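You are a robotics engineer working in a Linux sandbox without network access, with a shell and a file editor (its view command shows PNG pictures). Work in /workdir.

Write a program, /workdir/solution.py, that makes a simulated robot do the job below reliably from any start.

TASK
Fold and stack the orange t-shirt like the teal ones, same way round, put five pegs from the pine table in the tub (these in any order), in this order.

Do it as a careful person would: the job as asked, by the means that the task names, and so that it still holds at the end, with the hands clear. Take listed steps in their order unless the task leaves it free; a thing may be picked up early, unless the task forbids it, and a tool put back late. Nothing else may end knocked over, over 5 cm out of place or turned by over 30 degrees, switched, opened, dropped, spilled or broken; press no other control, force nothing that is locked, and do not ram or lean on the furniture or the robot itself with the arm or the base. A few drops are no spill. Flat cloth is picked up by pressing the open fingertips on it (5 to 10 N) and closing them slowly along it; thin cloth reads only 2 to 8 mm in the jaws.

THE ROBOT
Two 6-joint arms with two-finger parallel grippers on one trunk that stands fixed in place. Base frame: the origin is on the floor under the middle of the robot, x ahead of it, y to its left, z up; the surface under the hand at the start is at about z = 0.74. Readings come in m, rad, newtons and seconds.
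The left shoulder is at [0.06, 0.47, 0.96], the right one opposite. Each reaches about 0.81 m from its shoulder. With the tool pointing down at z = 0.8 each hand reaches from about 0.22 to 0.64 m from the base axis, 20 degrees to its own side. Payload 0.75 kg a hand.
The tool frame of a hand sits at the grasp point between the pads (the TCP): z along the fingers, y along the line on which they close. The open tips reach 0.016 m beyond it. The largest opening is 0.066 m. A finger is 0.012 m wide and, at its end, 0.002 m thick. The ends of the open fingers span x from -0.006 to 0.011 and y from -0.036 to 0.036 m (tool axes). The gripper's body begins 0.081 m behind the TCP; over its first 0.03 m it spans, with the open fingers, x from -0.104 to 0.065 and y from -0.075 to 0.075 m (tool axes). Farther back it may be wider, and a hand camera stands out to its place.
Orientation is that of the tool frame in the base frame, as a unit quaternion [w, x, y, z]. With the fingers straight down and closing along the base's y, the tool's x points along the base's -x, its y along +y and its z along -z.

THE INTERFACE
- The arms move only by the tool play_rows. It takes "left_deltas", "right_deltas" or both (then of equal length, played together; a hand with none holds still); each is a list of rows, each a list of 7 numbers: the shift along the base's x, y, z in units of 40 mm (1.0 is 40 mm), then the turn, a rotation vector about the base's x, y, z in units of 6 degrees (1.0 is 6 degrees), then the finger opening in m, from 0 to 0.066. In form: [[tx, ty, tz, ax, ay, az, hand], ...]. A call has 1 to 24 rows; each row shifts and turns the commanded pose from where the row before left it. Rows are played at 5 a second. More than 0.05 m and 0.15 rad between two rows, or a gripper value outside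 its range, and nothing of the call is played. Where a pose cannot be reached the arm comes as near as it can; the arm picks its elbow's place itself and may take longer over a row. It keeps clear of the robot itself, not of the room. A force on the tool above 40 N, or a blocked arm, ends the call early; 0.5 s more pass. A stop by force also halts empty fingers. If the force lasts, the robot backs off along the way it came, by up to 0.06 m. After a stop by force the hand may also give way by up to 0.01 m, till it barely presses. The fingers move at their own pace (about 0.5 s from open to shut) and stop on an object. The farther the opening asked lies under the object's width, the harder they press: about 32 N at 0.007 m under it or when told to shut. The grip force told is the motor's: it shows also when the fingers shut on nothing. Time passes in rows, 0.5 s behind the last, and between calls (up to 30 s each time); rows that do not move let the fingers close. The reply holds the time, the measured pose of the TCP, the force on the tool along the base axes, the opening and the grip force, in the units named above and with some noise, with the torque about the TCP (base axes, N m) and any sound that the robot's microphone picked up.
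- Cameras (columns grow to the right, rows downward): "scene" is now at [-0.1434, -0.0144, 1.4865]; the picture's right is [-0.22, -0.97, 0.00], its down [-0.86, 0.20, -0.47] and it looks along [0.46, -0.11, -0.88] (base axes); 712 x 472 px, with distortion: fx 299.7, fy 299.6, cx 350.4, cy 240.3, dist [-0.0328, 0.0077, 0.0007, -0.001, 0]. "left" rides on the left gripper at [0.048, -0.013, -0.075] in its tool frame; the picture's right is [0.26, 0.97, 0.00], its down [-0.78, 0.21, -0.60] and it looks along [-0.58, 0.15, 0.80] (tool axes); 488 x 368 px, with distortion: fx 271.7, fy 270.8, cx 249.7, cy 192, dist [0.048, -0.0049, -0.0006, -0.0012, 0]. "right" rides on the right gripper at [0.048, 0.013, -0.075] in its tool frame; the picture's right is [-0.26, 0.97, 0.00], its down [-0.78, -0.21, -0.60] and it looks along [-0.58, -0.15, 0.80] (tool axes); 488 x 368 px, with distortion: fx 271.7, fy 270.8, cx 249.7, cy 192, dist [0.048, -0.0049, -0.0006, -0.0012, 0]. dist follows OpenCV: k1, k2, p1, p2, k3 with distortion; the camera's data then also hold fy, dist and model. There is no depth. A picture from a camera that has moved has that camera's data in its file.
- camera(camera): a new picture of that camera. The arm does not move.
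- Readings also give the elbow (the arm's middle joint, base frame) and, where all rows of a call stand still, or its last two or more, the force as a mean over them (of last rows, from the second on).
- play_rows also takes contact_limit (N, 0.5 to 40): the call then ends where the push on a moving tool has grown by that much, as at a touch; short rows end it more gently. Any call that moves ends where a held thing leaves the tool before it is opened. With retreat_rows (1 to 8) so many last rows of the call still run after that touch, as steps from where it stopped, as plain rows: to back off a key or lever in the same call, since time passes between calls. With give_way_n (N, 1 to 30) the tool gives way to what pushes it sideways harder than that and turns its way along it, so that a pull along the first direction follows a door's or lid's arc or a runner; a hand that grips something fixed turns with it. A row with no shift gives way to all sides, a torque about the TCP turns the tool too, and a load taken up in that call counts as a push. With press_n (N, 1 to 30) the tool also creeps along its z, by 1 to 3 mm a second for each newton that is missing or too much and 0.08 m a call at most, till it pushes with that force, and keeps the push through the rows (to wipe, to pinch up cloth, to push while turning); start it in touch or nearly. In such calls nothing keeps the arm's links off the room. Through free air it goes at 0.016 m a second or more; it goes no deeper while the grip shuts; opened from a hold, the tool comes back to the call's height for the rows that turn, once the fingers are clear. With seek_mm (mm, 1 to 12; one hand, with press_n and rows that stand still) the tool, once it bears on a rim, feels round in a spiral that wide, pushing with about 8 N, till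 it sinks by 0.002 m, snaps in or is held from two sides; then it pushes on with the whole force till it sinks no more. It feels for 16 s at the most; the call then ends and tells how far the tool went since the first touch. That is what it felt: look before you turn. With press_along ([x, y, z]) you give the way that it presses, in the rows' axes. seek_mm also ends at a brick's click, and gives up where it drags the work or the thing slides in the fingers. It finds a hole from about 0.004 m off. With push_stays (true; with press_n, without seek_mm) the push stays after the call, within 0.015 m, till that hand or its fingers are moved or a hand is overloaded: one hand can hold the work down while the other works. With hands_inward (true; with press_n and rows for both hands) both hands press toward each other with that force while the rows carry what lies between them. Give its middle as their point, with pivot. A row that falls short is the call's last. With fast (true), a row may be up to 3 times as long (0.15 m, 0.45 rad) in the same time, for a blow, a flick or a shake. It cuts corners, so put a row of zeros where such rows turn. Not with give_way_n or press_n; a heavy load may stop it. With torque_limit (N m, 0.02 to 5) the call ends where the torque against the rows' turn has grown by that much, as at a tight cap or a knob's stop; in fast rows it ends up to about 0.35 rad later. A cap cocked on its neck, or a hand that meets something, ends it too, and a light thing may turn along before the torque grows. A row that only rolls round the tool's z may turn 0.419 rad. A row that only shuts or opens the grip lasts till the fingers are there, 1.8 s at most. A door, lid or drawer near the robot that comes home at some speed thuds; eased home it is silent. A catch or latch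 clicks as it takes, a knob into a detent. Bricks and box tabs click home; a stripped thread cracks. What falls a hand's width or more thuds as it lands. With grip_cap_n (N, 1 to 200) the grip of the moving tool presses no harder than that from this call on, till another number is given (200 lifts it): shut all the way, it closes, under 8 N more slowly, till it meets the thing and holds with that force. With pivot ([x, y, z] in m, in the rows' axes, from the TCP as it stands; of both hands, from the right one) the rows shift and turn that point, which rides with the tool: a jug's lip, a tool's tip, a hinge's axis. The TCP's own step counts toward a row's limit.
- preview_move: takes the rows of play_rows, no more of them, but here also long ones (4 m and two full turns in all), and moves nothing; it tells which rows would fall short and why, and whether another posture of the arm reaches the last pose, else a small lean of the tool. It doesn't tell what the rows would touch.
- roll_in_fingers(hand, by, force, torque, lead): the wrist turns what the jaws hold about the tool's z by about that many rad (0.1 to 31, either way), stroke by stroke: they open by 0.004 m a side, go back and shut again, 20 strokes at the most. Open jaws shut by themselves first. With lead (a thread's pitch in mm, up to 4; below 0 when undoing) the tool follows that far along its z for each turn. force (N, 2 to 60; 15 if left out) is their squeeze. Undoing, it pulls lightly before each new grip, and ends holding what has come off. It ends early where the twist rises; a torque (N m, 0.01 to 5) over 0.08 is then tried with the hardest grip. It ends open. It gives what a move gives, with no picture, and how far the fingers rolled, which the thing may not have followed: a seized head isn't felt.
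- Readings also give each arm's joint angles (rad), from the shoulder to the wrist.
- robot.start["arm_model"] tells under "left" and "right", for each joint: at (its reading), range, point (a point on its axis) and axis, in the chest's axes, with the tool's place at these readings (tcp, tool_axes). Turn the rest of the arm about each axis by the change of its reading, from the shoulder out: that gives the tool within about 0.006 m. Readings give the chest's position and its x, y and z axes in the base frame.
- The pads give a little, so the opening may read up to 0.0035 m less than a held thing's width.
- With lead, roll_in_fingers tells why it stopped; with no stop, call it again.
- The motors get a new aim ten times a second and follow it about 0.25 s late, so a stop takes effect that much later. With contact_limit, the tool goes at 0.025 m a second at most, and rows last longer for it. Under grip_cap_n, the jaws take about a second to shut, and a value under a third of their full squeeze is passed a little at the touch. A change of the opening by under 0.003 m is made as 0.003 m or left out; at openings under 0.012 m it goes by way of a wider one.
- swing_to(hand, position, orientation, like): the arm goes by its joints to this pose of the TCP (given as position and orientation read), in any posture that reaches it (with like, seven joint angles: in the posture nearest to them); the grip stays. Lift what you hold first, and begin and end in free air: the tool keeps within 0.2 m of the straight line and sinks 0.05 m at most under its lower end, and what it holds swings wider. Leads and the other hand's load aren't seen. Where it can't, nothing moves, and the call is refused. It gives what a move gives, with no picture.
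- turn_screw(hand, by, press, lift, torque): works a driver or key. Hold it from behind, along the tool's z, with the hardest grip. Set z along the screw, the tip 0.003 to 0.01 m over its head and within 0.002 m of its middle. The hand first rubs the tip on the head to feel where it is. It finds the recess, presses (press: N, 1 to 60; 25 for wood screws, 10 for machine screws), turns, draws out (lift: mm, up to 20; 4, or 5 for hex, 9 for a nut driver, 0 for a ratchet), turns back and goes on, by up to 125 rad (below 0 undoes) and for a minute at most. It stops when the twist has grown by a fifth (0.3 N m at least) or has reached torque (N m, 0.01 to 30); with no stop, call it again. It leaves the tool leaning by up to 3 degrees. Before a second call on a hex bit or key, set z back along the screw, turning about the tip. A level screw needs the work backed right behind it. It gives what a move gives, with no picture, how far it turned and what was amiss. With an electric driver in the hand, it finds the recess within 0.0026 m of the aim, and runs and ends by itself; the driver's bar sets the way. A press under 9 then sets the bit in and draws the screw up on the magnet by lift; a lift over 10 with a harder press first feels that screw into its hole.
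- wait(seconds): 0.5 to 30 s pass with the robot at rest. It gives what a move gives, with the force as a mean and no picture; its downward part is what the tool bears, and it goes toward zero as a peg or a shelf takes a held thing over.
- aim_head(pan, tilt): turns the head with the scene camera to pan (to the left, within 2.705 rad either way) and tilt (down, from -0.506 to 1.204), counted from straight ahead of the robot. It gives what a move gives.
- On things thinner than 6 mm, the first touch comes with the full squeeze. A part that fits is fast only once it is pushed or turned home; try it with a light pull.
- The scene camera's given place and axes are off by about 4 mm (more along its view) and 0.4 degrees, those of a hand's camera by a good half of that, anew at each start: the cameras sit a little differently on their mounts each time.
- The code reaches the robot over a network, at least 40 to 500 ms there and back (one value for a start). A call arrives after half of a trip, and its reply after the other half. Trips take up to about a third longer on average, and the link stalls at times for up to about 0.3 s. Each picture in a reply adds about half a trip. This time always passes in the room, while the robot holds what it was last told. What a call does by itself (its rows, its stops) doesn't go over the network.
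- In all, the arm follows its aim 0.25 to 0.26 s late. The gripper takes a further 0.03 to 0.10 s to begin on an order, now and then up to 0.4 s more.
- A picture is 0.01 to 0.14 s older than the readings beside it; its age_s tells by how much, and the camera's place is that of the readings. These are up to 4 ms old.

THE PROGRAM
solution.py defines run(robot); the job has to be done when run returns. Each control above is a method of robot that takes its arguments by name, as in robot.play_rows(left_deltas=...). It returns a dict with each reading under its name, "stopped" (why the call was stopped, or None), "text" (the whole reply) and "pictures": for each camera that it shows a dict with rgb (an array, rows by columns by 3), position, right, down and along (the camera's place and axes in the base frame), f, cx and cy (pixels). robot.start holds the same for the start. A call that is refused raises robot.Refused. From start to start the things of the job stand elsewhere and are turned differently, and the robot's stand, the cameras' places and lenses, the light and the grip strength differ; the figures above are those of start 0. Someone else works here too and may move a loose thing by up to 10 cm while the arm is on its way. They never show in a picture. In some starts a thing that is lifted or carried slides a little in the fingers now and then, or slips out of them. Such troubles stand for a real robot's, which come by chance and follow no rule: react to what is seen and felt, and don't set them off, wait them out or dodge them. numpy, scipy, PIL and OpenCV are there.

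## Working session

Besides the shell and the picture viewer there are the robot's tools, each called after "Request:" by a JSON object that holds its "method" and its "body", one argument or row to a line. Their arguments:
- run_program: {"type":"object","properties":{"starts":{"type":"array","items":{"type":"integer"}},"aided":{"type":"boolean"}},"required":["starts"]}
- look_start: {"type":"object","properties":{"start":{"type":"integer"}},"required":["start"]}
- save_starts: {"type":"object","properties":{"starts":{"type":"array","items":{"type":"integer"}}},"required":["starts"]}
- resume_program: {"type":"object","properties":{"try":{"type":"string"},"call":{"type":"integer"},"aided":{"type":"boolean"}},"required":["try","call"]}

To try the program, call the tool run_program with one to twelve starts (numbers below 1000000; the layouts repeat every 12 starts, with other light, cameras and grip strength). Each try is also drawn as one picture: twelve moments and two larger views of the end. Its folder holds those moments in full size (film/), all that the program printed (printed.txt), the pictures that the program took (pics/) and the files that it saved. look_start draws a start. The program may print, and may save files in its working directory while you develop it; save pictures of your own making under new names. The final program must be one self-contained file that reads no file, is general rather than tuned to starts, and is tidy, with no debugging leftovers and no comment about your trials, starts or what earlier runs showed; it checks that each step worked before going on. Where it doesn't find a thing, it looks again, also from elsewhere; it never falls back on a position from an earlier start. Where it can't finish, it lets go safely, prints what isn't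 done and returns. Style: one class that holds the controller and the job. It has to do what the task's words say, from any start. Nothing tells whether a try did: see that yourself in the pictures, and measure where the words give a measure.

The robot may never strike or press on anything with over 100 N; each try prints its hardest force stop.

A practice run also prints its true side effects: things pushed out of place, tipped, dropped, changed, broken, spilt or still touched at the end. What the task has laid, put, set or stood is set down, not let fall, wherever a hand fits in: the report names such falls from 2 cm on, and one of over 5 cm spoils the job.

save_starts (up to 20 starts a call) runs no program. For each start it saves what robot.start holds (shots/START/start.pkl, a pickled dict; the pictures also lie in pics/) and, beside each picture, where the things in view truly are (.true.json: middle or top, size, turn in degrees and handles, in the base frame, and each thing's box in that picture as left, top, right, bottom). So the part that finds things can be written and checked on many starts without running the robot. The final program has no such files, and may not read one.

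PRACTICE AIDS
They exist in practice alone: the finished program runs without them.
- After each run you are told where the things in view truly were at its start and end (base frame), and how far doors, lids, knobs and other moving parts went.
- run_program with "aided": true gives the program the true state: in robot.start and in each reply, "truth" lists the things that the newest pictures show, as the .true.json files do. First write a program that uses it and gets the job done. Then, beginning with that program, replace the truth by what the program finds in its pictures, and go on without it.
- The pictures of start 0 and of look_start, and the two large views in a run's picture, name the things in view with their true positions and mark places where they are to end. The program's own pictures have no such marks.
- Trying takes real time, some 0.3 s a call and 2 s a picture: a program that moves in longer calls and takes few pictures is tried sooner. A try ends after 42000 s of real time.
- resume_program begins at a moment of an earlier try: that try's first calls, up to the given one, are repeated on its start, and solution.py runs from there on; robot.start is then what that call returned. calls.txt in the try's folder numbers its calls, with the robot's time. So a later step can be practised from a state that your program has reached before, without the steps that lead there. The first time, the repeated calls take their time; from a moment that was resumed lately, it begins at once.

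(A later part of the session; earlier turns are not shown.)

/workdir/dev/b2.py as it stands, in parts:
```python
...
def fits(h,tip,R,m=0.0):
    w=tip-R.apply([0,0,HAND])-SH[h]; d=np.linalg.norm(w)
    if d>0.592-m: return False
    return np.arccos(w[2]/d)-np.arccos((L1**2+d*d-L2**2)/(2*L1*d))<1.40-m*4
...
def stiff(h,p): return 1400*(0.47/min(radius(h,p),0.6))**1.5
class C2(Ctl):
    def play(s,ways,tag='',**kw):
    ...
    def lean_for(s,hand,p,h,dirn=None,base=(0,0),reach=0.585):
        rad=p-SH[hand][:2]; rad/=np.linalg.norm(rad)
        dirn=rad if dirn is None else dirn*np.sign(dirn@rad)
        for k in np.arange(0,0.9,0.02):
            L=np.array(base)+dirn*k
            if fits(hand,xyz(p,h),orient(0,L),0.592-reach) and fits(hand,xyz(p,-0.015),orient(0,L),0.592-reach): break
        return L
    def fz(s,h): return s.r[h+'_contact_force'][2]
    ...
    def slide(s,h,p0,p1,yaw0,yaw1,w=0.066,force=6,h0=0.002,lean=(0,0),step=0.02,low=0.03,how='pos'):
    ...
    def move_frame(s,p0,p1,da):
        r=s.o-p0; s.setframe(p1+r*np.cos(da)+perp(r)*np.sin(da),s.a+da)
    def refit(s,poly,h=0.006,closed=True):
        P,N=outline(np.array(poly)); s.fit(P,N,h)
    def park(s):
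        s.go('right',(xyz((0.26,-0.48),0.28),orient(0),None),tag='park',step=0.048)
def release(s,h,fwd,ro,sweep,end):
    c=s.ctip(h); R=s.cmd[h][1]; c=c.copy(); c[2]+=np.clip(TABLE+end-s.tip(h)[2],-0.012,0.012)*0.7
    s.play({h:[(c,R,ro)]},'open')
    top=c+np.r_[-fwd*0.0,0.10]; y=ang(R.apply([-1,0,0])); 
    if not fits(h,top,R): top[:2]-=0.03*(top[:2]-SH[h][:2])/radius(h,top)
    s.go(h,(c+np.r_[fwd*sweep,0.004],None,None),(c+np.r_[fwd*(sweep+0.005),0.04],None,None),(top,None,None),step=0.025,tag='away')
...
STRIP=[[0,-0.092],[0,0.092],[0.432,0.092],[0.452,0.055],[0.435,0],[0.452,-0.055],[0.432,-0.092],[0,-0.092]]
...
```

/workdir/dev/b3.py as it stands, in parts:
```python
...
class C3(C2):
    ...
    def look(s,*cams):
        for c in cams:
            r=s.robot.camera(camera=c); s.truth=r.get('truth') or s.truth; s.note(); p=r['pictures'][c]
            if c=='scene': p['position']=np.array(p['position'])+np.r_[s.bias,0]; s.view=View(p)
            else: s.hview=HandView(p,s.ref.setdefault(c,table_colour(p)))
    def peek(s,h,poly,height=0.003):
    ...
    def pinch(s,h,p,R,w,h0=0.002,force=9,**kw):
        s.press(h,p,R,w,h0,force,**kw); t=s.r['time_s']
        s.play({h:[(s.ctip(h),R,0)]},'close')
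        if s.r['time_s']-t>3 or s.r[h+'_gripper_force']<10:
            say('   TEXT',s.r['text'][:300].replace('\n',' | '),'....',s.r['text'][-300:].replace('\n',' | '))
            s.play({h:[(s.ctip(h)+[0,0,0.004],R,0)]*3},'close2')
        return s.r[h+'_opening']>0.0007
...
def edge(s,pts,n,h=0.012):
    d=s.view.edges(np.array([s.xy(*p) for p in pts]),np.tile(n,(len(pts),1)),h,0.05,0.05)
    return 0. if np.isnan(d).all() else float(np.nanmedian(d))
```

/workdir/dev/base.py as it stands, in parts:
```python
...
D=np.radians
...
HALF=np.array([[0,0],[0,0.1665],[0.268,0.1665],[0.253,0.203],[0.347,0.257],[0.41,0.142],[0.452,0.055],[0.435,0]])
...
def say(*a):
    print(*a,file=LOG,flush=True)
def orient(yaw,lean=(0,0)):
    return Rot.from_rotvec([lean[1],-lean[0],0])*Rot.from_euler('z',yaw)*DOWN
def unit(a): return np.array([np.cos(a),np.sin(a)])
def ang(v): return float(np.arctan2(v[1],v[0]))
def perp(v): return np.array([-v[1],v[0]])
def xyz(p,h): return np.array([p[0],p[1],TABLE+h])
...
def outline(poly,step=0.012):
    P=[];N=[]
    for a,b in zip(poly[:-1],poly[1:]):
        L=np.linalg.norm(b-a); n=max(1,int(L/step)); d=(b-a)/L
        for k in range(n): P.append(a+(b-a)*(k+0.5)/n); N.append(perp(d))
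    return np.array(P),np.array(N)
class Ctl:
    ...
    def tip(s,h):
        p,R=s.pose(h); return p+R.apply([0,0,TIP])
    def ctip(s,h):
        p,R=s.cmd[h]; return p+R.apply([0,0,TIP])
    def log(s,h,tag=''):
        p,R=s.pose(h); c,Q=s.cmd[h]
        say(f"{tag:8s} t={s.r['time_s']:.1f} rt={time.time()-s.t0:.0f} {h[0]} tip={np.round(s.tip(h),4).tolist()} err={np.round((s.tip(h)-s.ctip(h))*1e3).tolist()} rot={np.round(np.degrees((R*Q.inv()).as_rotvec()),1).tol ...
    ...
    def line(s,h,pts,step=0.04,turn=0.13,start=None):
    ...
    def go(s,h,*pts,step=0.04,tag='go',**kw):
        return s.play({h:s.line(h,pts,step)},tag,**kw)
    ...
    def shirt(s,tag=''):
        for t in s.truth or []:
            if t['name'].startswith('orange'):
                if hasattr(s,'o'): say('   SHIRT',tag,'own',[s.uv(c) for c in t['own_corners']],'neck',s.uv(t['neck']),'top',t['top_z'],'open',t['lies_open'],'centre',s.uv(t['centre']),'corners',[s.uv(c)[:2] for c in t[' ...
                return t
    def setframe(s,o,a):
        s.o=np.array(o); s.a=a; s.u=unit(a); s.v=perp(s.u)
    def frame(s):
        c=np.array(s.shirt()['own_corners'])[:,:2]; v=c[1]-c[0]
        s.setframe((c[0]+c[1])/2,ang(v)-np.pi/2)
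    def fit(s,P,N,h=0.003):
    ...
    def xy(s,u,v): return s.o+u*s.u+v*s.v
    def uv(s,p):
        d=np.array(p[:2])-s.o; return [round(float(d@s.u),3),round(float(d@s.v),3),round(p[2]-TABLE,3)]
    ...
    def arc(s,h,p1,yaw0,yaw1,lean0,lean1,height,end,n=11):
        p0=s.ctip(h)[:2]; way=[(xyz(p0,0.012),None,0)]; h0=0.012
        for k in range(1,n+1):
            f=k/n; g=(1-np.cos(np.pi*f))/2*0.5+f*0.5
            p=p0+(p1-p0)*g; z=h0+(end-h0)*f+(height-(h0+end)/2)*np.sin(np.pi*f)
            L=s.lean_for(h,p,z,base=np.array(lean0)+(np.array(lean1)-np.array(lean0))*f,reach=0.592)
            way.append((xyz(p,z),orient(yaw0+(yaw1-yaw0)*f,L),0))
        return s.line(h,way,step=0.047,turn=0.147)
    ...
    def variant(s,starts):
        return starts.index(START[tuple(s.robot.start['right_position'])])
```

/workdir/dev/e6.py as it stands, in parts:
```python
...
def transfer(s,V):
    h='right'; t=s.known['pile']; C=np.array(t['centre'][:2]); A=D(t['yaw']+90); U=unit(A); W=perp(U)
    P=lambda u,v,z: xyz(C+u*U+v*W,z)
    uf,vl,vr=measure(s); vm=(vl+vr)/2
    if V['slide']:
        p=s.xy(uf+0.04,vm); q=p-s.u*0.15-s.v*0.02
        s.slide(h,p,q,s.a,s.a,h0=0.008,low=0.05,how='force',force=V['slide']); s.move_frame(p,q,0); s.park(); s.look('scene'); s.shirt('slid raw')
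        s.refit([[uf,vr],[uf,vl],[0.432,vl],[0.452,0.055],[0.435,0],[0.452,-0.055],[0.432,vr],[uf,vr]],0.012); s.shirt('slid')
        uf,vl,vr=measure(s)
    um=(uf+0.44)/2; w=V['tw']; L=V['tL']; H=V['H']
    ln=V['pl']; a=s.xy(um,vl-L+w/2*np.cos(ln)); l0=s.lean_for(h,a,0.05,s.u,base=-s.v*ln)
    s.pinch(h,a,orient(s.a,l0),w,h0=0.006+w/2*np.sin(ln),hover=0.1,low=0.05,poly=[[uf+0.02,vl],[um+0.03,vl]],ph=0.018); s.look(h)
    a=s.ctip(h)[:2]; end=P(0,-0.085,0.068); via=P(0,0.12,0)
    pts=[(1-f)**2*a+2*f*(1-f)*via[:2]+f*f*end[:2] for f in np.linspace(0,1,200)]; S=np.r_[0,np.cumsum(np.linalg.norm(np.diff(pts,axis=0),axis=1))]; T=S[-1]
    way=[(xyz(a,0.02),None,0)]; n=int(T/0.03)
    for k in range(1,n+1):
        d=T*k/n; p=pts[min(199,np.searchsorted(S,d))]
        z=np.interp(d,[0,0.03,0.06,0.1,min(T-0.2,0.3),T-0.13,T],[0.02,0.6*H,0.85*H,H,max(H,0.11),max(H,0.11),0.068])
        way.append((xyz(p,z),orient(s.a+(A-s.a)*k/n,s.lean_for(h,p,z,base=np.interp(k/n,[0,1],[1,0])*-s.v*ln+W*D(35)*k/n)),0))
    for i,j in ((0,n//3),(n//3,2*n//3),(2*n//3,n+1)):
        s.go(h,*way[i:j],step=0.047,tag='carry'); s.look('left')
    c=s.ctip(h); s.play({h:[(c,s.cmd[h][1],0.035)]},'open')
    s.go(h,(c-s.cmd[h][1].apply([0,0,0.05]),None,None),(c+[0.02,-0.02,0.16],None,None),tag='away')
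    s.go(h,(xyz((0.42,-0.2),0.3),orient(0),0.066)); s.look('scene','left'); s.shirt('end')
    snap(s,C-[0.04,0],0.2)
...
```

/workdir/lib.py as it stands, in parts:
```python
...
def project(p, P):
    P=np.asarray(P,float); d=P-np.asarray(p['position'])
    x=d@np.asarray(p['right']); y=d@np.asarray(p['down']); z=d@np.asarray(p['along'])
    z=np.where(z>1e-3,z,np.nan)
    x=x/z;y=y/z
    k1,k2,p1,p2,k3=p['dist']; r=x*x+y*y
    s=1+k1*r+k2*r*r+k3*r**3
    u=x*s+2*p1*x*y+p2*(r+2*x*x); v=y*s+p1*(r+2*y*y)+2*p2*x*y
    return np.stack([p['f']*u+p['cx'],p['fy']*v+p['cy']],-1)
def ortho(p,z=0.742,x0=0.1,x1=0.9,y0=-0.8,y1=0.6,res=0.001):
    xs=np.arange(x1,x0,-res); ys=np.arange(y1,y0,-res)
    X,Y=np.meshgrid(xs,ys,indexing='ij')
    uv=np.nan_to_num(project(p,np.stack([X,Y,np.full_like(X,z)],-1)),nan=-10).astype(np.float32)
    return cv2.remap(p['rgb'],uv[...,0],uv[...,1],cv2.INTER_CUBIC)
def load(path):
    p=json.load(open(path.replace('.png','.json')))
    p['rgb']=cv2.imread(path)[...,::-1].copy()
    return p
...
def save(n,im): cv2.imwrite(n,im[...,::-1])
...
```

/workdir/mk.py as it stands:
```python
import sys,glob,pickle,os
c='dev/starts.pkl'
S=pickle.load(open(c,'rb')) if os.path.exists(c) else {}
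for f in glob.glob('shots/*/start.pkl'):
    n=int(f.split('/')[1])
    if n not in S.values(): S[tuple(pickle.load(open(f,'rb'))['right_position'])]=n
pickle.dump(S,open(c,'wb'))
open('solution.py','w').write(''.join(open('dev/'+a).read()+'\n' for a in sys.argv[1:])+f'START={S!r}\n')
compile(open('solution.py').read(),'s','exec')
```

```bash
cd /workdir; cat > snaps.py <<'E'
import sys,glob,os
from lib import *
# snaps.py out prefix starts sel(high right pics index) z du dv res cols
out,pre,starts,sel,z,du,dv,res,cols=sys.argv[1:10]; z,du,dv,res=map(float,(z,du,dv,res)); cols=int(cols)
cam=os.environ.get('CAM','right'); ims=[]
for st in starts.split(','):
    fs=[f for f in sorted(glob.glob(f'runs/{pre}_start{st}/pics/*_{cam}.png')) if '/000_' not in f and json.load(open(f.replace('.png','.json')))['position'][2]>0.95]
    for i in sel.split(','):
        try: p=load(fs[int(i)])
        except IndexError: ims.append(np.zeros((int(du/res),int(dv/res),3),np.uint8)); continue
        o=ortho(p,z,0.1,0.9,-0.9,0.4,0.004).astype(float)+4; m=(np.log(o[...,0]/o[...,1])>0.42)&(o[...,0]>70)
        n,lab,stt,c=cv2.connectedComponentsWithStats(m.astype(np.uint8))
        if n>1:
            k=1+np.argmax(stt[1:,4]); cx,cy=0.9-(stt[k,1]+stt[k,3]/2)*0.004,0.4-(stt[k,0]+stt[k,2]/2)*0.004
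        else: cx,cy=0.4,-0.3
        im=ortho(p,z,cx-du/2,cx+du/2,cy-dv/2,cy+dv/2,res)[:int(du/res),:int(dv/res)]
        g=im.astype(np.float32); g*=190/np.percentile(g[...,0],90); im=np.clip(g,0,255).astype(np.uint8)
        cv2.putText(im,st,(3,14),0,0.5,(0,0,255),2); ims.append(im)
H=max(i.shape[0] for i in ims); W=max(i.shape[1] for i in ims)
ims=[np.pad(i,((0,H+2-i.shape[0]),(0,W+2-i.shape[1]),(0,0))) for i in ims]
while len(ims)%cols: ims.append(np.zeros_like(ims[0]))
save(out,np.vstack([np.hstack(ims[i:i+cols]) for i in range(0,len(ims),cols)]))
E
S=0,1,7,8,12,13,19,20,24,25,31,32; python snaps.py pics/m.png 010 $S 0 0.75 0.48 0.28 0.0011 6; python snaps.py pics/m2.png 010 $S 1 0.76 0.32 0.28 0.0011 6;  python snaps.py pics/m3.png 010 $S 2 0.80 0.32 0.28 0.0011 6
for i in ${S//,/ }; do echo $i $(grep -E 'SHIRT (prestroke|right|left|half|end)' runs/010_start$i/log.txt | grep -oE 'top [0-9.]*' | cut -c7-) $(grep 'SHIRT left' runs/010_start$i/log.txt | grep -oP 'own \[\[.*?\]\]' | sed 's/0\.//g; s/ //g') $(grep PEEK runs/010_start$i/log.txt | cut -c9-26 | tr -d ' '); done; grep -h TEXT runs/010_start*/log.txt | head -2
```

```text
0 772 781 789 842 own[[021,-076,007],[025,089,006],[363,-028,02],[364,035,017]] [-3.-5.3]20of [-1.73.]19of [19.9-0.]10of [-0.2.2]14of
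1 769 784 797 835 own[[003,-114,018],[012,088,007],[304,01,03],[334,011,011]] [-3.9-6.9]18of [-9.216.]8of4 [5.30.]22of24 [0.9.4]9of28
7 766 77 799 845 own[[022,-072,007],[031,114,007],[342,-055,017],[352,018,024]] [-0.9-1.6]20of [7.41.1]20of41 [19.6-0.]10of [0.-2.5]14of
8 764 787 791 822 own[[-003,-05,007],[016,129,007],[289,042,034],[347,039,017]] [-3.6-6.2]17of [-7.713.5]14of [2.-0.]23of24 [0.10.8]11of
12 772 789 817 828 own[[-004,-068,007],[057,182,002],[271,046,039],[325,008,015]] [-4.7-8.2]20of [-1.1.7]19of [-0.2-0.]22of [-0.-2.8]8of2
13 774 768 791 779 807 834 own[[003,-071,008],[029,084,013],[298,-039,032],[352,038,007]] [-3.-5.2]20of [-5.18.9]9of4 [8.9-0.]23of [-0.10.1]11of
19 762 771 789 833 own[[-002,-055,006],[018,13,007],[34,-029,021],[338,034,017]] [-10.3-17.9]11o [-2.23.8]15of [3.6-0.]23of [0.6.2]13of22
20 771 771 783 846 own[[043,-081,013],[-002,129,002],[331,255,002],[293,-028,016]] [-14.25.8]25o [-0.91.5]11of [15.8-0.]19of none
24 776 79 793 851 own[[017,-071,007],[022,118,006],[359,-024,016],[356,039,019]] [-1.4-2.4]20of [-1.52.6]19of [17.1-0.]18of [-0.-5.]11of22
25 771 781 803 828 own[[003,-088,013],[019,085,006],[291,035,032],[345,022,005]] [-6.4-11.1]18o [-8.614.9]9of4 [9.0.]24of240 [0.10.7]14of
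31 763 762 787 769 768 824 own[[-001,-114,006],[-013,083,006],[334,-04,012],[314,041,017]] [-1.9-3.4]17of [-5.49.4]11of [-8.3-0.]24of [-0.8.9]10of
32 763 788 798 819 own[[022,-148,015],[-01,075,014],[336,-017,019],[309,038,019]] [-2.3-4.]19of [-4.6.9]15of [3.40.]14of24 [-0.5.8]15of
   TEXT time_s: 45.7 | left_position: [0.4985, 0.1118, 0.9127] | left_orientation: [0.22, 0.703, 0.623, -0.265] | left_contact_force: [-20.9, 8.9, -0.9] | left_mean force: [-20.68, 9.43, -0.56] | left_torque: [0.04, -0.32, 0.23] | left_opening: 0.0659 | left_gripper_force: 0.0 | left_joint angles: [0.466, 0.651, 0.0, 1.25, ....  [0.67, 0.382, 0.0, 2.292, 0.253, 0.749, 0.328] | right_elbow: [0.1911, -0.3659, 1.216] | right joints allow a turn about the tool's z of: [2.618, -3.316] | chest position: [-0.0002, 0.0001, 0.96] | chest axes: [[1.0, 0.0, 0.0002], [0.0, 1.0, -0.0002], [-0.0002, 0.0002, 1.0]] | head pan, tilt: [-0.223, 1.077]
   TEXT time_s: 55.4 | left_position: [0.4982, 0.1135, 0.9113] | left_orientation: [0.22, 0.702, 0.624, -0.264] | left_contact_force: [-16.1, 7.4, -0.4] | left_mean force: [-15.89, 7.03, -0.05] | left_torque: [0.02, -0.34, 0.27] | left_opening: 0.0661 | left_gripper_force: 0.0 | left_joint angles: [0.464, 0.648, 0.0, 1.26, .... ight_joint angles: [0.698, 0.353, 0.0, 2.354, 0.244, 0.648, 0.394] | right_elbow: [0.1821, -0.367, 1.2211] | right joints allow a turn about the tool's z of: [2.618, -3.316] | chest position: [0.0, 0.0, 0.9599] | chest axes: [[1.0, 0.0, 0.0], [0.0, 1.0, 0.0], [0.0, 0.0, 1.0]] | head pan, tilt: [-0.202, 0.815]
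```

View /workdir/pics/m.png

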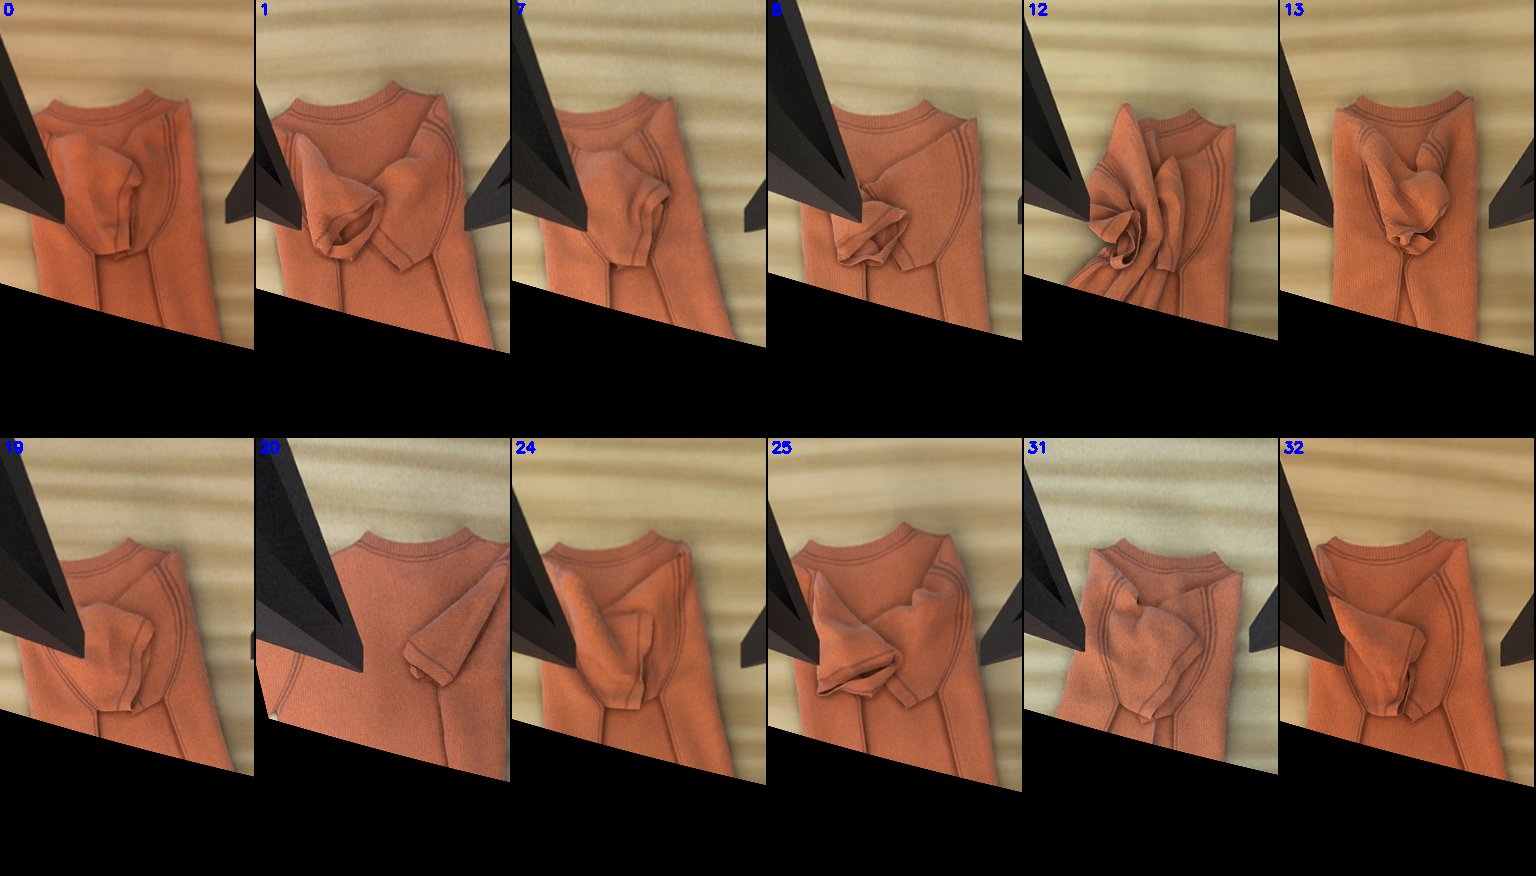

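View /workdir/pics/m2.png

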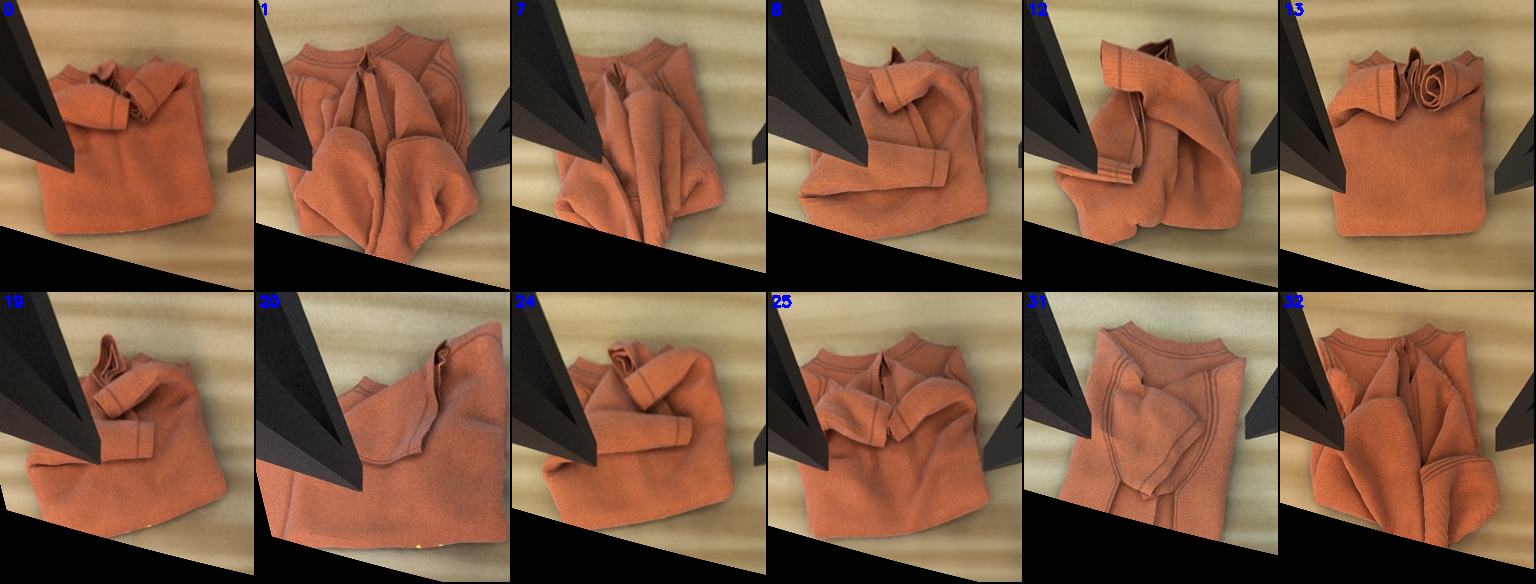

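View /workdir/pics/m3.png

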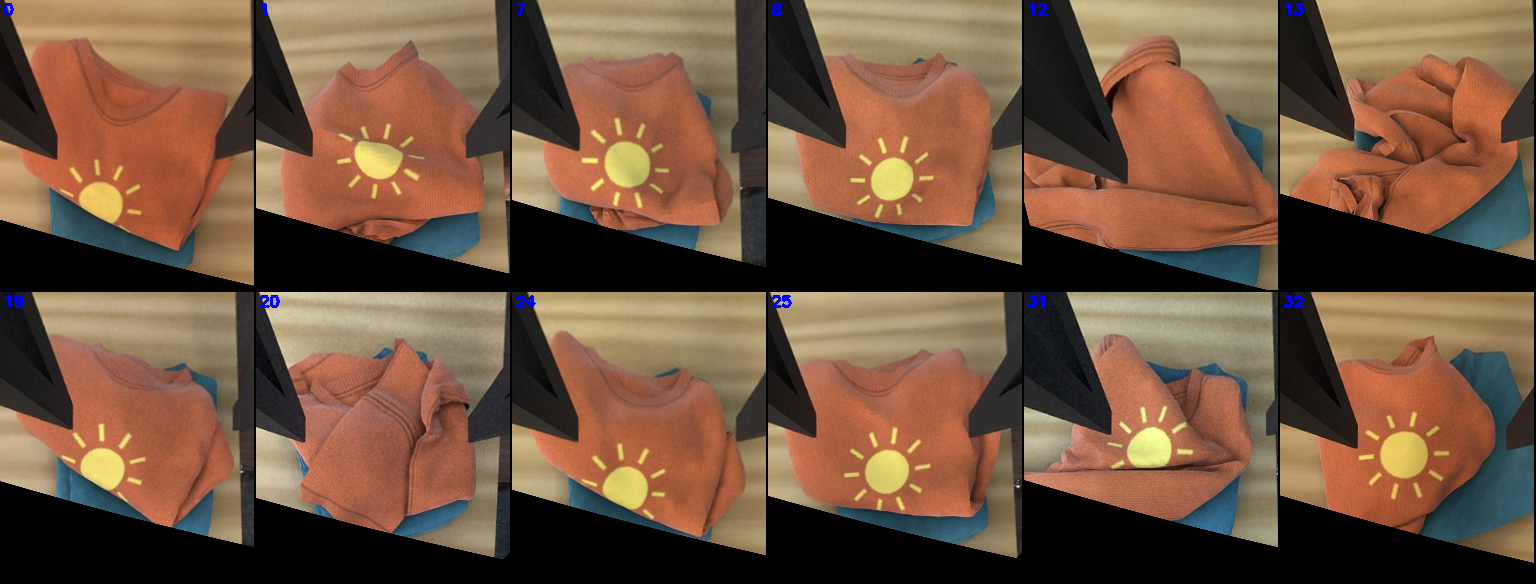

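```bash
cd /workdir; for r in 009 010; do for i in 0 1 7 8 12 13 19 20 24 25 31 32; do python - <<E
import re
out=[];prev=None
for l in open('runs/${r}_start$i/log.txt'):
    m=re.match(r'(\w+) +t=([\d.]+).* r tip=\[.*?, .*?, (.*?)\].* F=\[.*?, .*?, (.*?)\] o=(\S+) g=(\S+)',l)
    if not m: continue
    tag,t,z,F,o,g=m.groups()
    if tag=='close': out.append(f"| F{float(prev[3]):.0f}>{float(F):.0f} {float(t)-float(prev[1]):.0f}s o={float(o)*1e3:.1f}")
    elif prev and prev[0] in('close','close2') and tag!='close2': out.append(f">{float(o)*1e3:.1f}")
    prev=m.groups()
print('$r',$i,*out)
E
done; done
```

```text
009 0 | F12>12 1s o=3.4 >3.2 | F12>14 1s o=1.9 >1.7 | F18>13 6s o=2.5 >0.0 | F15>15 6s o=5.3 >4.6
009 1 | F14>12 1s o=2.5 >2.3 | F14>13 6s o=2.9 >1.3 | F19>15 6s o=1.1 >0.2 | F21>6 1s o=0.0 >0.0
009 7 | F15>13 1s o=2.9 >2.7 | F15>14 1s o=2.0 >2.0 | F16>9 1s o=0.0 >0.0 | F18>16 2s o=3.2 >3.2
009 8 | F14>11 1s o=2.4 >2.2 | F16>14 6s o=3.7 >3.5 | F17>14 2s o=3.4 >3.4 | F19>18 6s o=7.8 >7.2
009 12 | F14>14 2s o=3.7 >3.1 | F15>13 1s o=2.2 >2.2 | F21>15 6s o=4.0 >0.0 | F15>15 6s o=6.5 >3.7
009 13 | F14>12 1s o=2.3 >2.3 | F14>11 6s o=4.3 >3.9 | F13>15 2s o=0.0 >0.0 | F12>10 6s o=3.9 >3.5
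009 19 | F13>13 1s o=3.1 >3.1 | F14>14 1s o=1.7 >1.7 | F15>12 6s o=3.1 >2.4 | F14>12 1s o=3.7 >3.4
009 20 | F15>12 1s o=1.8 >1.8 | F12>11 6s o=4.2 >3.9 | F16>13 6s o=5.0 >4.5 | F20>18 2s o=8.8 >7.8
009 24 | F14>13 1s o=3.2 >2.8 | F14>13 1s o=2.1 >1.8 | F21>20 3s o=0.0 >0.0 | F14>14 2s o=4.6 >4.6
009 25 | F12>13 6s o=1.9 >1.8 | F13>11 6s o=4.0 >3.7 | F19>18 6s o=3.0 >1.4 | F13>6 1s o=0.0 >0.0
009 31 | F14>12 1s o=2.1 >1.9 | F13>10 6s o=4.2 >3.8 | F19>15 6s o=2.9 >2.5 | F16>8 1s o=4.2 >4.0
009 32 | F15>13 1s o=3.0 >2.2 | F14>13 1s o=3.0 >2.6 | F17>13 6s o=4.4 >4.1 | F6>6 2s o=4.1 >3.7
010 0 | F14>12 1s o=2.1 >2.1 | F14>13 1s o=2.1 >1.9 | F19>20 6s o=4.4 >4.0 | F13>13 1s o=5.5 >5.3
010 1 | F13>14 1s o=2.3 >2.2 | F12>10 1s o=2.3 >2.2 | F13>10 6s o=2.9 >2.9 | F17>10 2s o=3.8 >3.8
010 7 | F14>13 1s o=1.8 >1.6 | F13>13 1s o=2.2 >2.2 | F21>18 6s o=3.1 >2.5 | F16>15 2s o=7.7 >7.4
010 8 | F13>15 1s o=1.9 >1.8 | F13>11 1s o=1.8 >1.6 | F16>14 6s o=3.7 >3.4 | F20>12 1s o=3.5 >3.5
010 12 | F14>13 1s o=2.2 >2.2 | F16>15 1s o=3.4 >3.1 | F13>14 2s o=4.0 >4.0 | F15>7 2s o=4.0 >3.7
010 13 | F12>13 1s o=2.3 >2.3 | F14>14 1s o=2.3 >2.0 | F14>12 6s o=4.7 >4.3 | F16>11 2s o=3.5 >3.5
010 19 | F12>11 1s o=2.0 >1.4 | F12>12 2s o=2.0 >2.0 | F14>12 2s o=3.7 >3.4 | F16>17 1s o=6.8 >6.5
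010 20 | F11>8 6s o=3.9 >3.6 | F3>6 2s o=0.0 >0.0 | F18>16 3s o=4.4 >4.2 | F16>14 2s o=7.2 >6.9
010 24 | F15>14 1s o=2.1 >2.1 | F15>13 2s o=2.8 >2.4 | F20>17 3s o=4.9 >4.9 | F15>14 2s o=8.0 >7.7
010 25 | F14>11 1s o=2.4 >2.2 | F12>10 1s o=2.1 >1.9 | F14>10 6s o=3.4 >3.4 | F19>15 6s o=6.4 >4.8
010 31 | F15>13 1s o=3.2 >2.9 | F11>12 1s o=2.1 >2.1 | F17>15 6s o=4.4 >0.0 | F13>6 1s o=3.4 >3.2
010 32 | F13>12 1s o=2.2 >2.2 | F12>13 1s o=2.2 >2.2 | F18>16 2s o=1.1 >0.7 | F18>14 1s o=3.0 >3.0
```

```bash
cd /workdir; python - <<'E'
import glob,json
from lib import *
ims=[]
for st,k in ((0,0),(1,0),(19,0),(0,1),(1,1),(25,1)):
    fs=[f for f in sorted(glob.glob(f'runs/010_start{st}/pics/*_right.png')) if '/000_' not in f]
    ims.append(load(fs[k])['rgb'][:260])
save('pics/m.png',np.vstack([np.hstack(ims[:3]),np.hstack(ims[3:])]))
E
```

```text
(no output)
```

View /workdir/pics/m.png

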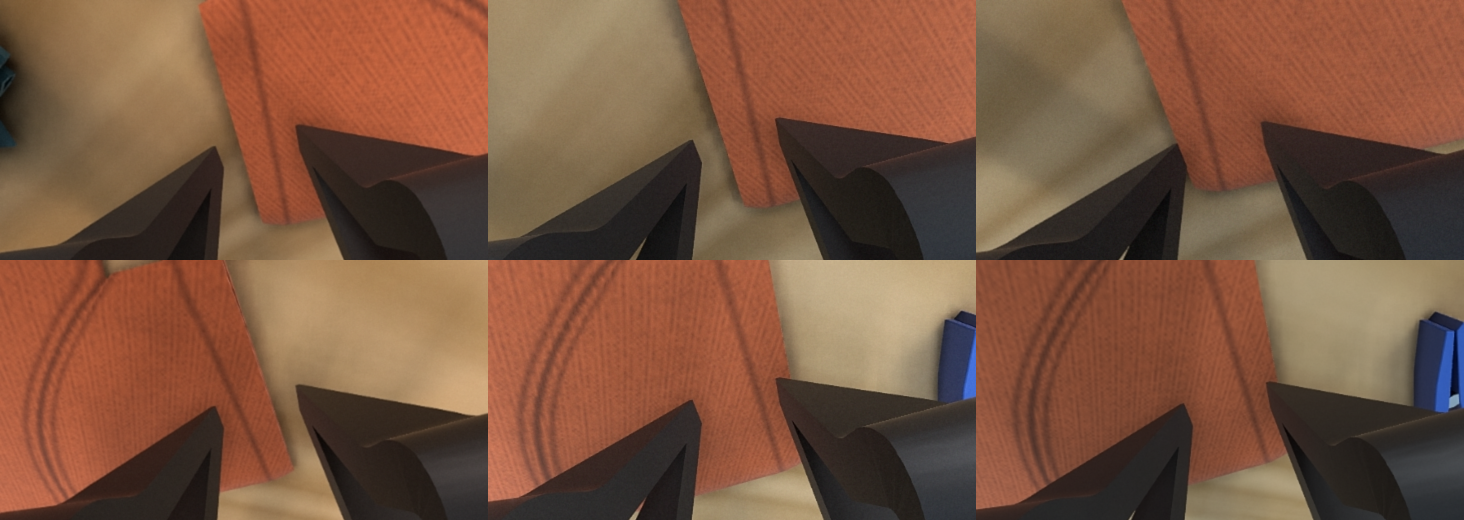

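```bash
cd /workdir; cat > dev/b4.py <<'E'
class C4(C3):
    def moves(s,pts,step=0.04,tag='go',**kw):
        n=len(next(iter(pts.values()))); ways={h:[] for h in pts}; at={h:(s.ctip(h),s.cmd[h][1],s.grip[h]) for h in pts}
        for i in range(n):
            seg={h:s.line(h,[pts[h][i]],step,start=at[h]) for h in pts}; m=max(map(len,seg.values()))
            for h in pts:
                (t0,R0,_),(t1,R1,o)=at[h],seg[h][-1]; rv=(R1*R0.inv()).as_rotvec()
                ways[h]+=[(t0+(t1-t0)*k/m,Rot.from_rotvec(rv*k/m)*R0,o) for k in range(1,m+1)]; at[h]=seg[h][-1]
        return s.play(ways,tag,**kw)
    def pinch2(s,G,force=9,hover=0.08,low=0.035):
        s.moves({h:[(xyz(g['p'],hover),g['R'],g['w']),(xyz(g['p'],low+g['h0']),g['R'],g['w'])] for h,g in G.items()},tag='above')
        for h,g in G.items():
            g['e']=s.peek(h,g['poly'],g['ph']) if g.get('poly') is not None else np.zeros(2); g['p']=g['p']+g['e']
        s.moves({h:[(xyz(g['p'],low+g['h0']+0.012),None,None),(xyz(g['p'],low+g['h0']-0.006),None,None)] for h,g in G.items()},tag='above')
        s.moves({h:[(xyz(g['p'],g['h0']-force/stiff(h,g['p']))+(s.ctip(h)-s.tip(h))*[0.8,0.8,1],None,None)] for h,g in G.items()},step=0.012,tag='down')
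        for _ in range(3):
            d={h:force+5-s.fz(h) for h in G}; d={h:0 if -8<x<3 else np.clip(x/stiff(h,G[h]['p']),-0.004,0.006) for h,x in d.items()}
            if not any(d.values()): break
            s.moves({h:[(s.ctip(h)-[0,0,d[h]],None,None)] for h in G},tag='more')
        ways={}
        for h,g in G.items():
            y=g['R'].apply([0,1,0]); y=y*-np.sign(y[2]); c=s.ctip(h)
            if abs(y[2])>0.15: ways[h]=[(c+y*g['w']/2*f,g['R'],g['w']*(1-f) if f<0.8 else 0) for f in (0.15,0.3,0.45,0.6,0.75,0.9,1,1,1,1)]
            else: ways[h]=[(c,g['R'],0)]
        s.play(ways,'close')
def side(s,sg,V):
    h='right'; w=V['w']; L=w+V['in']
    lo,hi=HALF[3]*[1,sg],HALF[4]*[1,sg]; e=lo+(hi-lo)*V['at']; n=np.array([0.5,-sg*0.866])
    poly=np.array([[0.2,0.1665],HALF[2],HALF[3],HALF[4]])*[1,sg]; poly=poly[::sg]
    if V['ridge']: a=m=e+n*V['ridge']; y0=-sg*D(60); y1=sg*D(60); off=0
    else: a=e+n*(L-w/2); m=e+n*L; y0=sg*D(30); y1=-y0; off=sg*0.008
    b=np.array([m[0]+V['du'],2*sg*V['line']-m[1]+off])
    l0=s.lean_for(h,s.xy(*a),0.05,unit(s.a+y0))
    s.pinch(h,s.xy(*a),orient(s.a+y0,l0),w,poly=poly)
    s.play({h:s.arc(h,s.xy(*b),s.a+y0,s.a+y1,l0,s.v*sg*V['lean'],V['hf']*abs(m[1]-sg*V['line']),V['end'])},'arc')
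    release(s,h,-sg*s.v,V['ro'],V['sweep'],V['end']+0.002)
    s.park(); s.look('scene')
def sides(s,V):
    s.play({'left':s.line('left',[(xyz((0.30,0.25),0.25),orient(0),0.066)]),'right':s.line('right',[(xyz((0.26,-0.48),0.28),orient(0),None)])},'obs')
    s.look('scene')
    P,N=outline(HALF); s.fit(np.r_[P,P*[1,-1]],np.r_[N,N*[1,-1]]); s.shirt('start')
    side(s,-1,V)
    s.fit(np.r_[P,P[-4:]*[1,-1]],np.r_[N,N[-4:]*[1,-1]]); s.shirt('right')
    side(s,1,V); s.refit(STRIP); s.shirt('left')
    say('   EDGE R',np.round(s.side(-1)[1],3)[::3].tolist(),'\n   EDGE L',np.round(s.side(1)[1],3)[::3].tolist())
def snap(s,p,hh=0.2):
    q=p+[0.03,0.0]; s.go('right',(xyz(q,hh),orient(-D(15),s.lean_for('right',q,hh,base=(-D(22),0))),0.066)); s.look('right')
def place(s,V):
    p=s.xy(V['su'],0); q=p+np.array([max(0,0.27-s.o[0]),max(0,-0.2-s.o[1])])
    s.slide('right',p,q,s.a+np.pi/2,s.a+np.pi/2,w=0.05,how='force',force=4,low=0.035); s.move_frame(p,q,0)
    s.park(); s.look('scene'); s.shirt('slid raw'); s.refit(STRIP); s.refit(STRIP); s.shirt('slid')
def hem2(s,V):
    G={}; w=V['hw']; end={}; top={}
    for h,sg in (('left',1),('right',-1)):
        ve=sg*(0.092+edge(s,[(u,sg*0.092) for u in (0.015,0.025,0.035)],sg*s.v,0.008)); h0=0.004
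        if V['P']==1: uv=(w/2+V['hu'],ve-sg*0.022); d0=-sg*s.v; d1=d0
        elif V['P']==2: k=(V['hL']-w/2)*0.707; uv=(k+0.004,ve-sg*(k+0.004)); d0=(-s.u-sg*s.v)*0.707; d1=(s.u-sg*s.v)*0.707
        else: uv=(0.015,ve-sg*(V['hL']-w/2)); d0=-s.u; d1=-s.u
        p=s.xy(*uv); base=d0*D(25)
        if V['P']==3:
            y0=y1=s.a; L0=s.lean_for(h,p,0.05,s.v,base=-sg*s.v*D(25)); h0+=w/2*np.sin(np.linalg.norm(L0))
        else:
            y0,y1=ang(d0),ang(d1); L0=base
            while not fits(h,xyz(p,0.08),orient(y0,L0),0.007) and np.linalg.norm(L0)<0.8: L0=L0+d0*0.02
        poly=np.array([[0,sg*0.02],[0,ve],[0.07,ve]])[::sg]
        G[h]=dict(p=p,R=orient(y0,L0),w=w,h0=h0,poly=poly,ph=0.007,y0=y0,y1=y1,L0=L0,sg=sg,v=uv[1],u=uv[0])
    s.moves({h:[(xyz(g['p'],0.2),g['R'],w)] for h,g in G.items()},tag='ready')
    s.pinch2(G)
    H=V['hH']; u0=(V['hx']-s.o[0])/s.u[0]; span=np.interp(H,[0.16,0.2,0.24,0.28],[0.36,0.33,0.295,0.26])
    def pts(h,L):
        g=G[h]; out=[]
        for u,z,f in L:
            p=s.xy(u,g['v'])+g['e']; y=g['y0']+((g['y1']-g['y0']+np.pi)%(2*np.pi)-np.pi)*f
            b=g['L0']*(1-f)-g['sg']*s.v*D(22)*f
            out.append((xyz(p,z),orient(y,s.lean_for(h,p,z,base=b)),0))
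        return out
    ok=s.moves({h:pts(h,[(G[h]['u'],0.03,0),(0.0,0.12,0.1),(u0,H,0.3)]) for h in G},step=0.03,tag='lift')
    s.look('scene','right'); t=s.shirt('lifted')
    uc=s.uv(t['neck'])[0] if t else u0+span; say('   SPAN',uc-u0)
    uf=uc-0.218; ue=uc-0.012-G['left']['u']
    s.moves({h:pts(h,[(uf,min(H,0.19),0.5),(uf+0.09,0.14,0.7),(ue-0.04,0.07,0.9),(ue,0.028,1)]) for h in G},step=0.03,tag='lay')
    s.look('scene')
    s.moves({h:[(None,None,0.025)] for h in G},tag='open')
    s.moves({h:[(s.ctip(h)-s.cmd[h][1].apply([0,0,0.04]),None,None),(s.ctip(h)-s.cmd[h][1].apply([0,0,0.1]),None,None)] for h in G},tag='away')
    s.moves({'left':[(xyz((0.42,0.10),0.16),orient(-np.pi/2,(0,-D(40))),0.066)],'right':[(xyz((0.26,-0.48),0.28),orient(0),0.066)]},tag='park')
    s.setframe(s.xy(uc-0.435,0),s.a); s.look('scene'); s.refit(PACK,0.012); s.shirt('half')
PACK=[[0.21,-0.095],[0.21,0.095],[0.432,0.095],[0.452,0.055],[0.435,0],[0.452,-0.055],[0.432,-0.095],[0.21,-0.095]]
def measure(s):
    uf=0.215-edge(s,[(0.215,v) for v in (-0.05,-0.03,-0.015,0,0.015,0.03,0.05)],-s.u,0.01)
    vl=0.095+edge(s,[(u,0.095) for u in (0.26,0.28,0.3,0.32,0.34)],s.v); vr=-0.095-edge(s,[(u,-0.095) for u in (0.26,0.28,0.3,0.32,0.34)],-s.v,0.025)
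    say('   PACK',round(uf,3),round(vl,3),round(vr,3)); return uf,vl,vr
def finish(s,C):
    h='right'; c=s.ctip(h); s.play({h:[(c,s.cmd[h][1],0.035)]},'open')
    s.go(h,(c-s.cmd[h][1].apply([0,0,0.05]),None,None),(c+[0.02,-0.02,0.16],None,None),tag='away')
    s.go(h,(xyz((0.42,-0.2),0.3),orient(0),0.066)); s.look('scene','left'); s.shirt('end')
    snap(s,C,0.22)
def flip(s,V):
    h='right'; t=s.known['pile']; C=np.array(t['centre'][:2]); A=D(t['yaw']+90); U=unit(A); W=perp(U)
    P=lambda u,v,z: xyz(C+u*U+v*W,z)
    uf,vl,vr=measure(s); um=(uf+0.44)/2; w=V['tw']; L=V['tL']; H=V['H']; ln=V['pl']
    if V['T']==1:
        y=s.a+np.pi/2; vm=(vl+vr)/2; a=s.xy(uf+L-w/2,vm)
        s.pinch2({h:dict(p=a,R=orient(y),w=w,h0=0.005,poly=[[uf,-0.05],[uf,0.05]],ph=0.012)},hover=0.1,low=0.045)
        q=s.xy(uf+0.12,vm); hl=V['hl']; y1=A-np.pi/2; far=V['far']
        for seg in [[(xyz(a,0.03),None,0),(xyz(s.xy(uf+0.03,vm),0.12),None,0),(xyz(q,0.22),orient(y,-s.u*hl),0),(xyz(q,0.29),None,0)],
          [((xyz(q,0.29)+P(far,0,0.29))/2,orient((y+y1)/2,-unit((y+y1)/2-np.pi/2)*hl),0),(P(far,0,0.29),orient(y1,U*hl),0)],
          [(P(far-0.02,0,0.25 if far<0.14 else 0.22),None,0),(P(0.04,0,0.18),None,0)],
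          [(P(-0.05,0,0.12),orient(y1),0),(P(-0.105,0,0.07),orient(y1),0)]]:
            s.go(h,*seg,step=0.035,tag='carry'); s.look('left')
        return finish(s,C)
    a=s.xy(um,vl-L+w/2*np.cos(ln)); l0=s.lean_for(h,a,0.05,s.u,base=-s.v*ln)
    s.pinch2({h:dict(p=a,R=orient(s.a,l0),w=w,h0=(0.001 if ln else 0.006)+w/2*np.sin(ln),poly=[[uf+0.02,vl],[um+0.03,vl]],ph=0.018)},hover=0.1,low=0.045)
    a=s.ctip(h)[:2]; end=P(0,-0.08,0.068); via=P(0,0.2,0)
    pts=[(1-f)**2*a+2*f*(1-f)*via[:2]+f*f*end[:2] for f in np.linspace(0,1,200)]; S=np.r_[0,np.cumsum(np.linalg.norm(np.diff(pts,axis=0),axis=1))]; T=S[-1]
    way=[(xyz(a,0.02),None,0)]; n=int(T/0.03); H2=max(H,0.125)
    for k in range(1,n+1):
        d=T*k/n; p=pts[min(199,np.searchsorted(S,d))]; f=min(1,d/0.3)
        z=np.interp(d,[0,0.03,0.06,0.1,min(T-0.22,0.3),T-0.13,T],[0.02,0.6*H,0.85*H,H,H2,H2,0.068])
        way.append((xyz(p,z),orient(s.a+(A-s.a)*f,s.lean_for(h,p,z,base=(f-1)*s.v*ln+W*V['el']*f)),0))
    for i,j in ((0,n//4),(n//4,n//2),(n//2,3*n//4),(3*n//4,n+1)):
        s.go(h,*way[i:j],step=0.047,tag='carry'); s.look('left')
    finish(s,C)
E
cat > dev/e7.py <<'E'
def run(robot):
    s=C4(robot); s.frame()
    k=s.variant([0,1,7,8,12,13,19,20,24,25,31,32])
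    V={'w':0.034,'in':0.003,**dict(at=0.5,du=0.015,line=0.098,lean=D(35),hf=0.55,ro=0.012,sweep=0.055,end=0.016,ridge=0,su=0.22,
        P=1,hw=0.04,hu=0.002,hL=0.03,hH=0.22,hx=0.2,T=2,tw=0.05,tL=0.035,pl=0,H=0.1,el=D(35),hl=D(35),far=0.17)}
    V.update([{},dict(w=0.028),dict(w=0.042),dict(du=0.028),dict(at=0.38),dict(ridge=0.014,w=0.04,sweep=0.02,ro=0.025)][k%6])
    V.update([dict(P=1),dict(P=2,hw=0.045,hL=0.035),dict(P=3,hw=0.05,hL=0.03)][k//4]); V.update([{},dict(hH=0.25),dict(su=0.17),dict(hH=0.25,su=0.17)][k%4])
    V.update([{},dict(pl=D(35),tw=0.066,tL=0.045),dict(T=1,tL=0.035),dict(H=0.14,el=D(50),tL=0.028)][k%4])
    say(V)
    sides(s,V); snap(s,s.xy(0.25,0)); place(s,V); hem2(s,V); snap(s,s.xy(0.32,0)); flip(s,V)
E
python mk.py base.py b2.py b3.py b4.py e7.py
```

```text
(no output)
```

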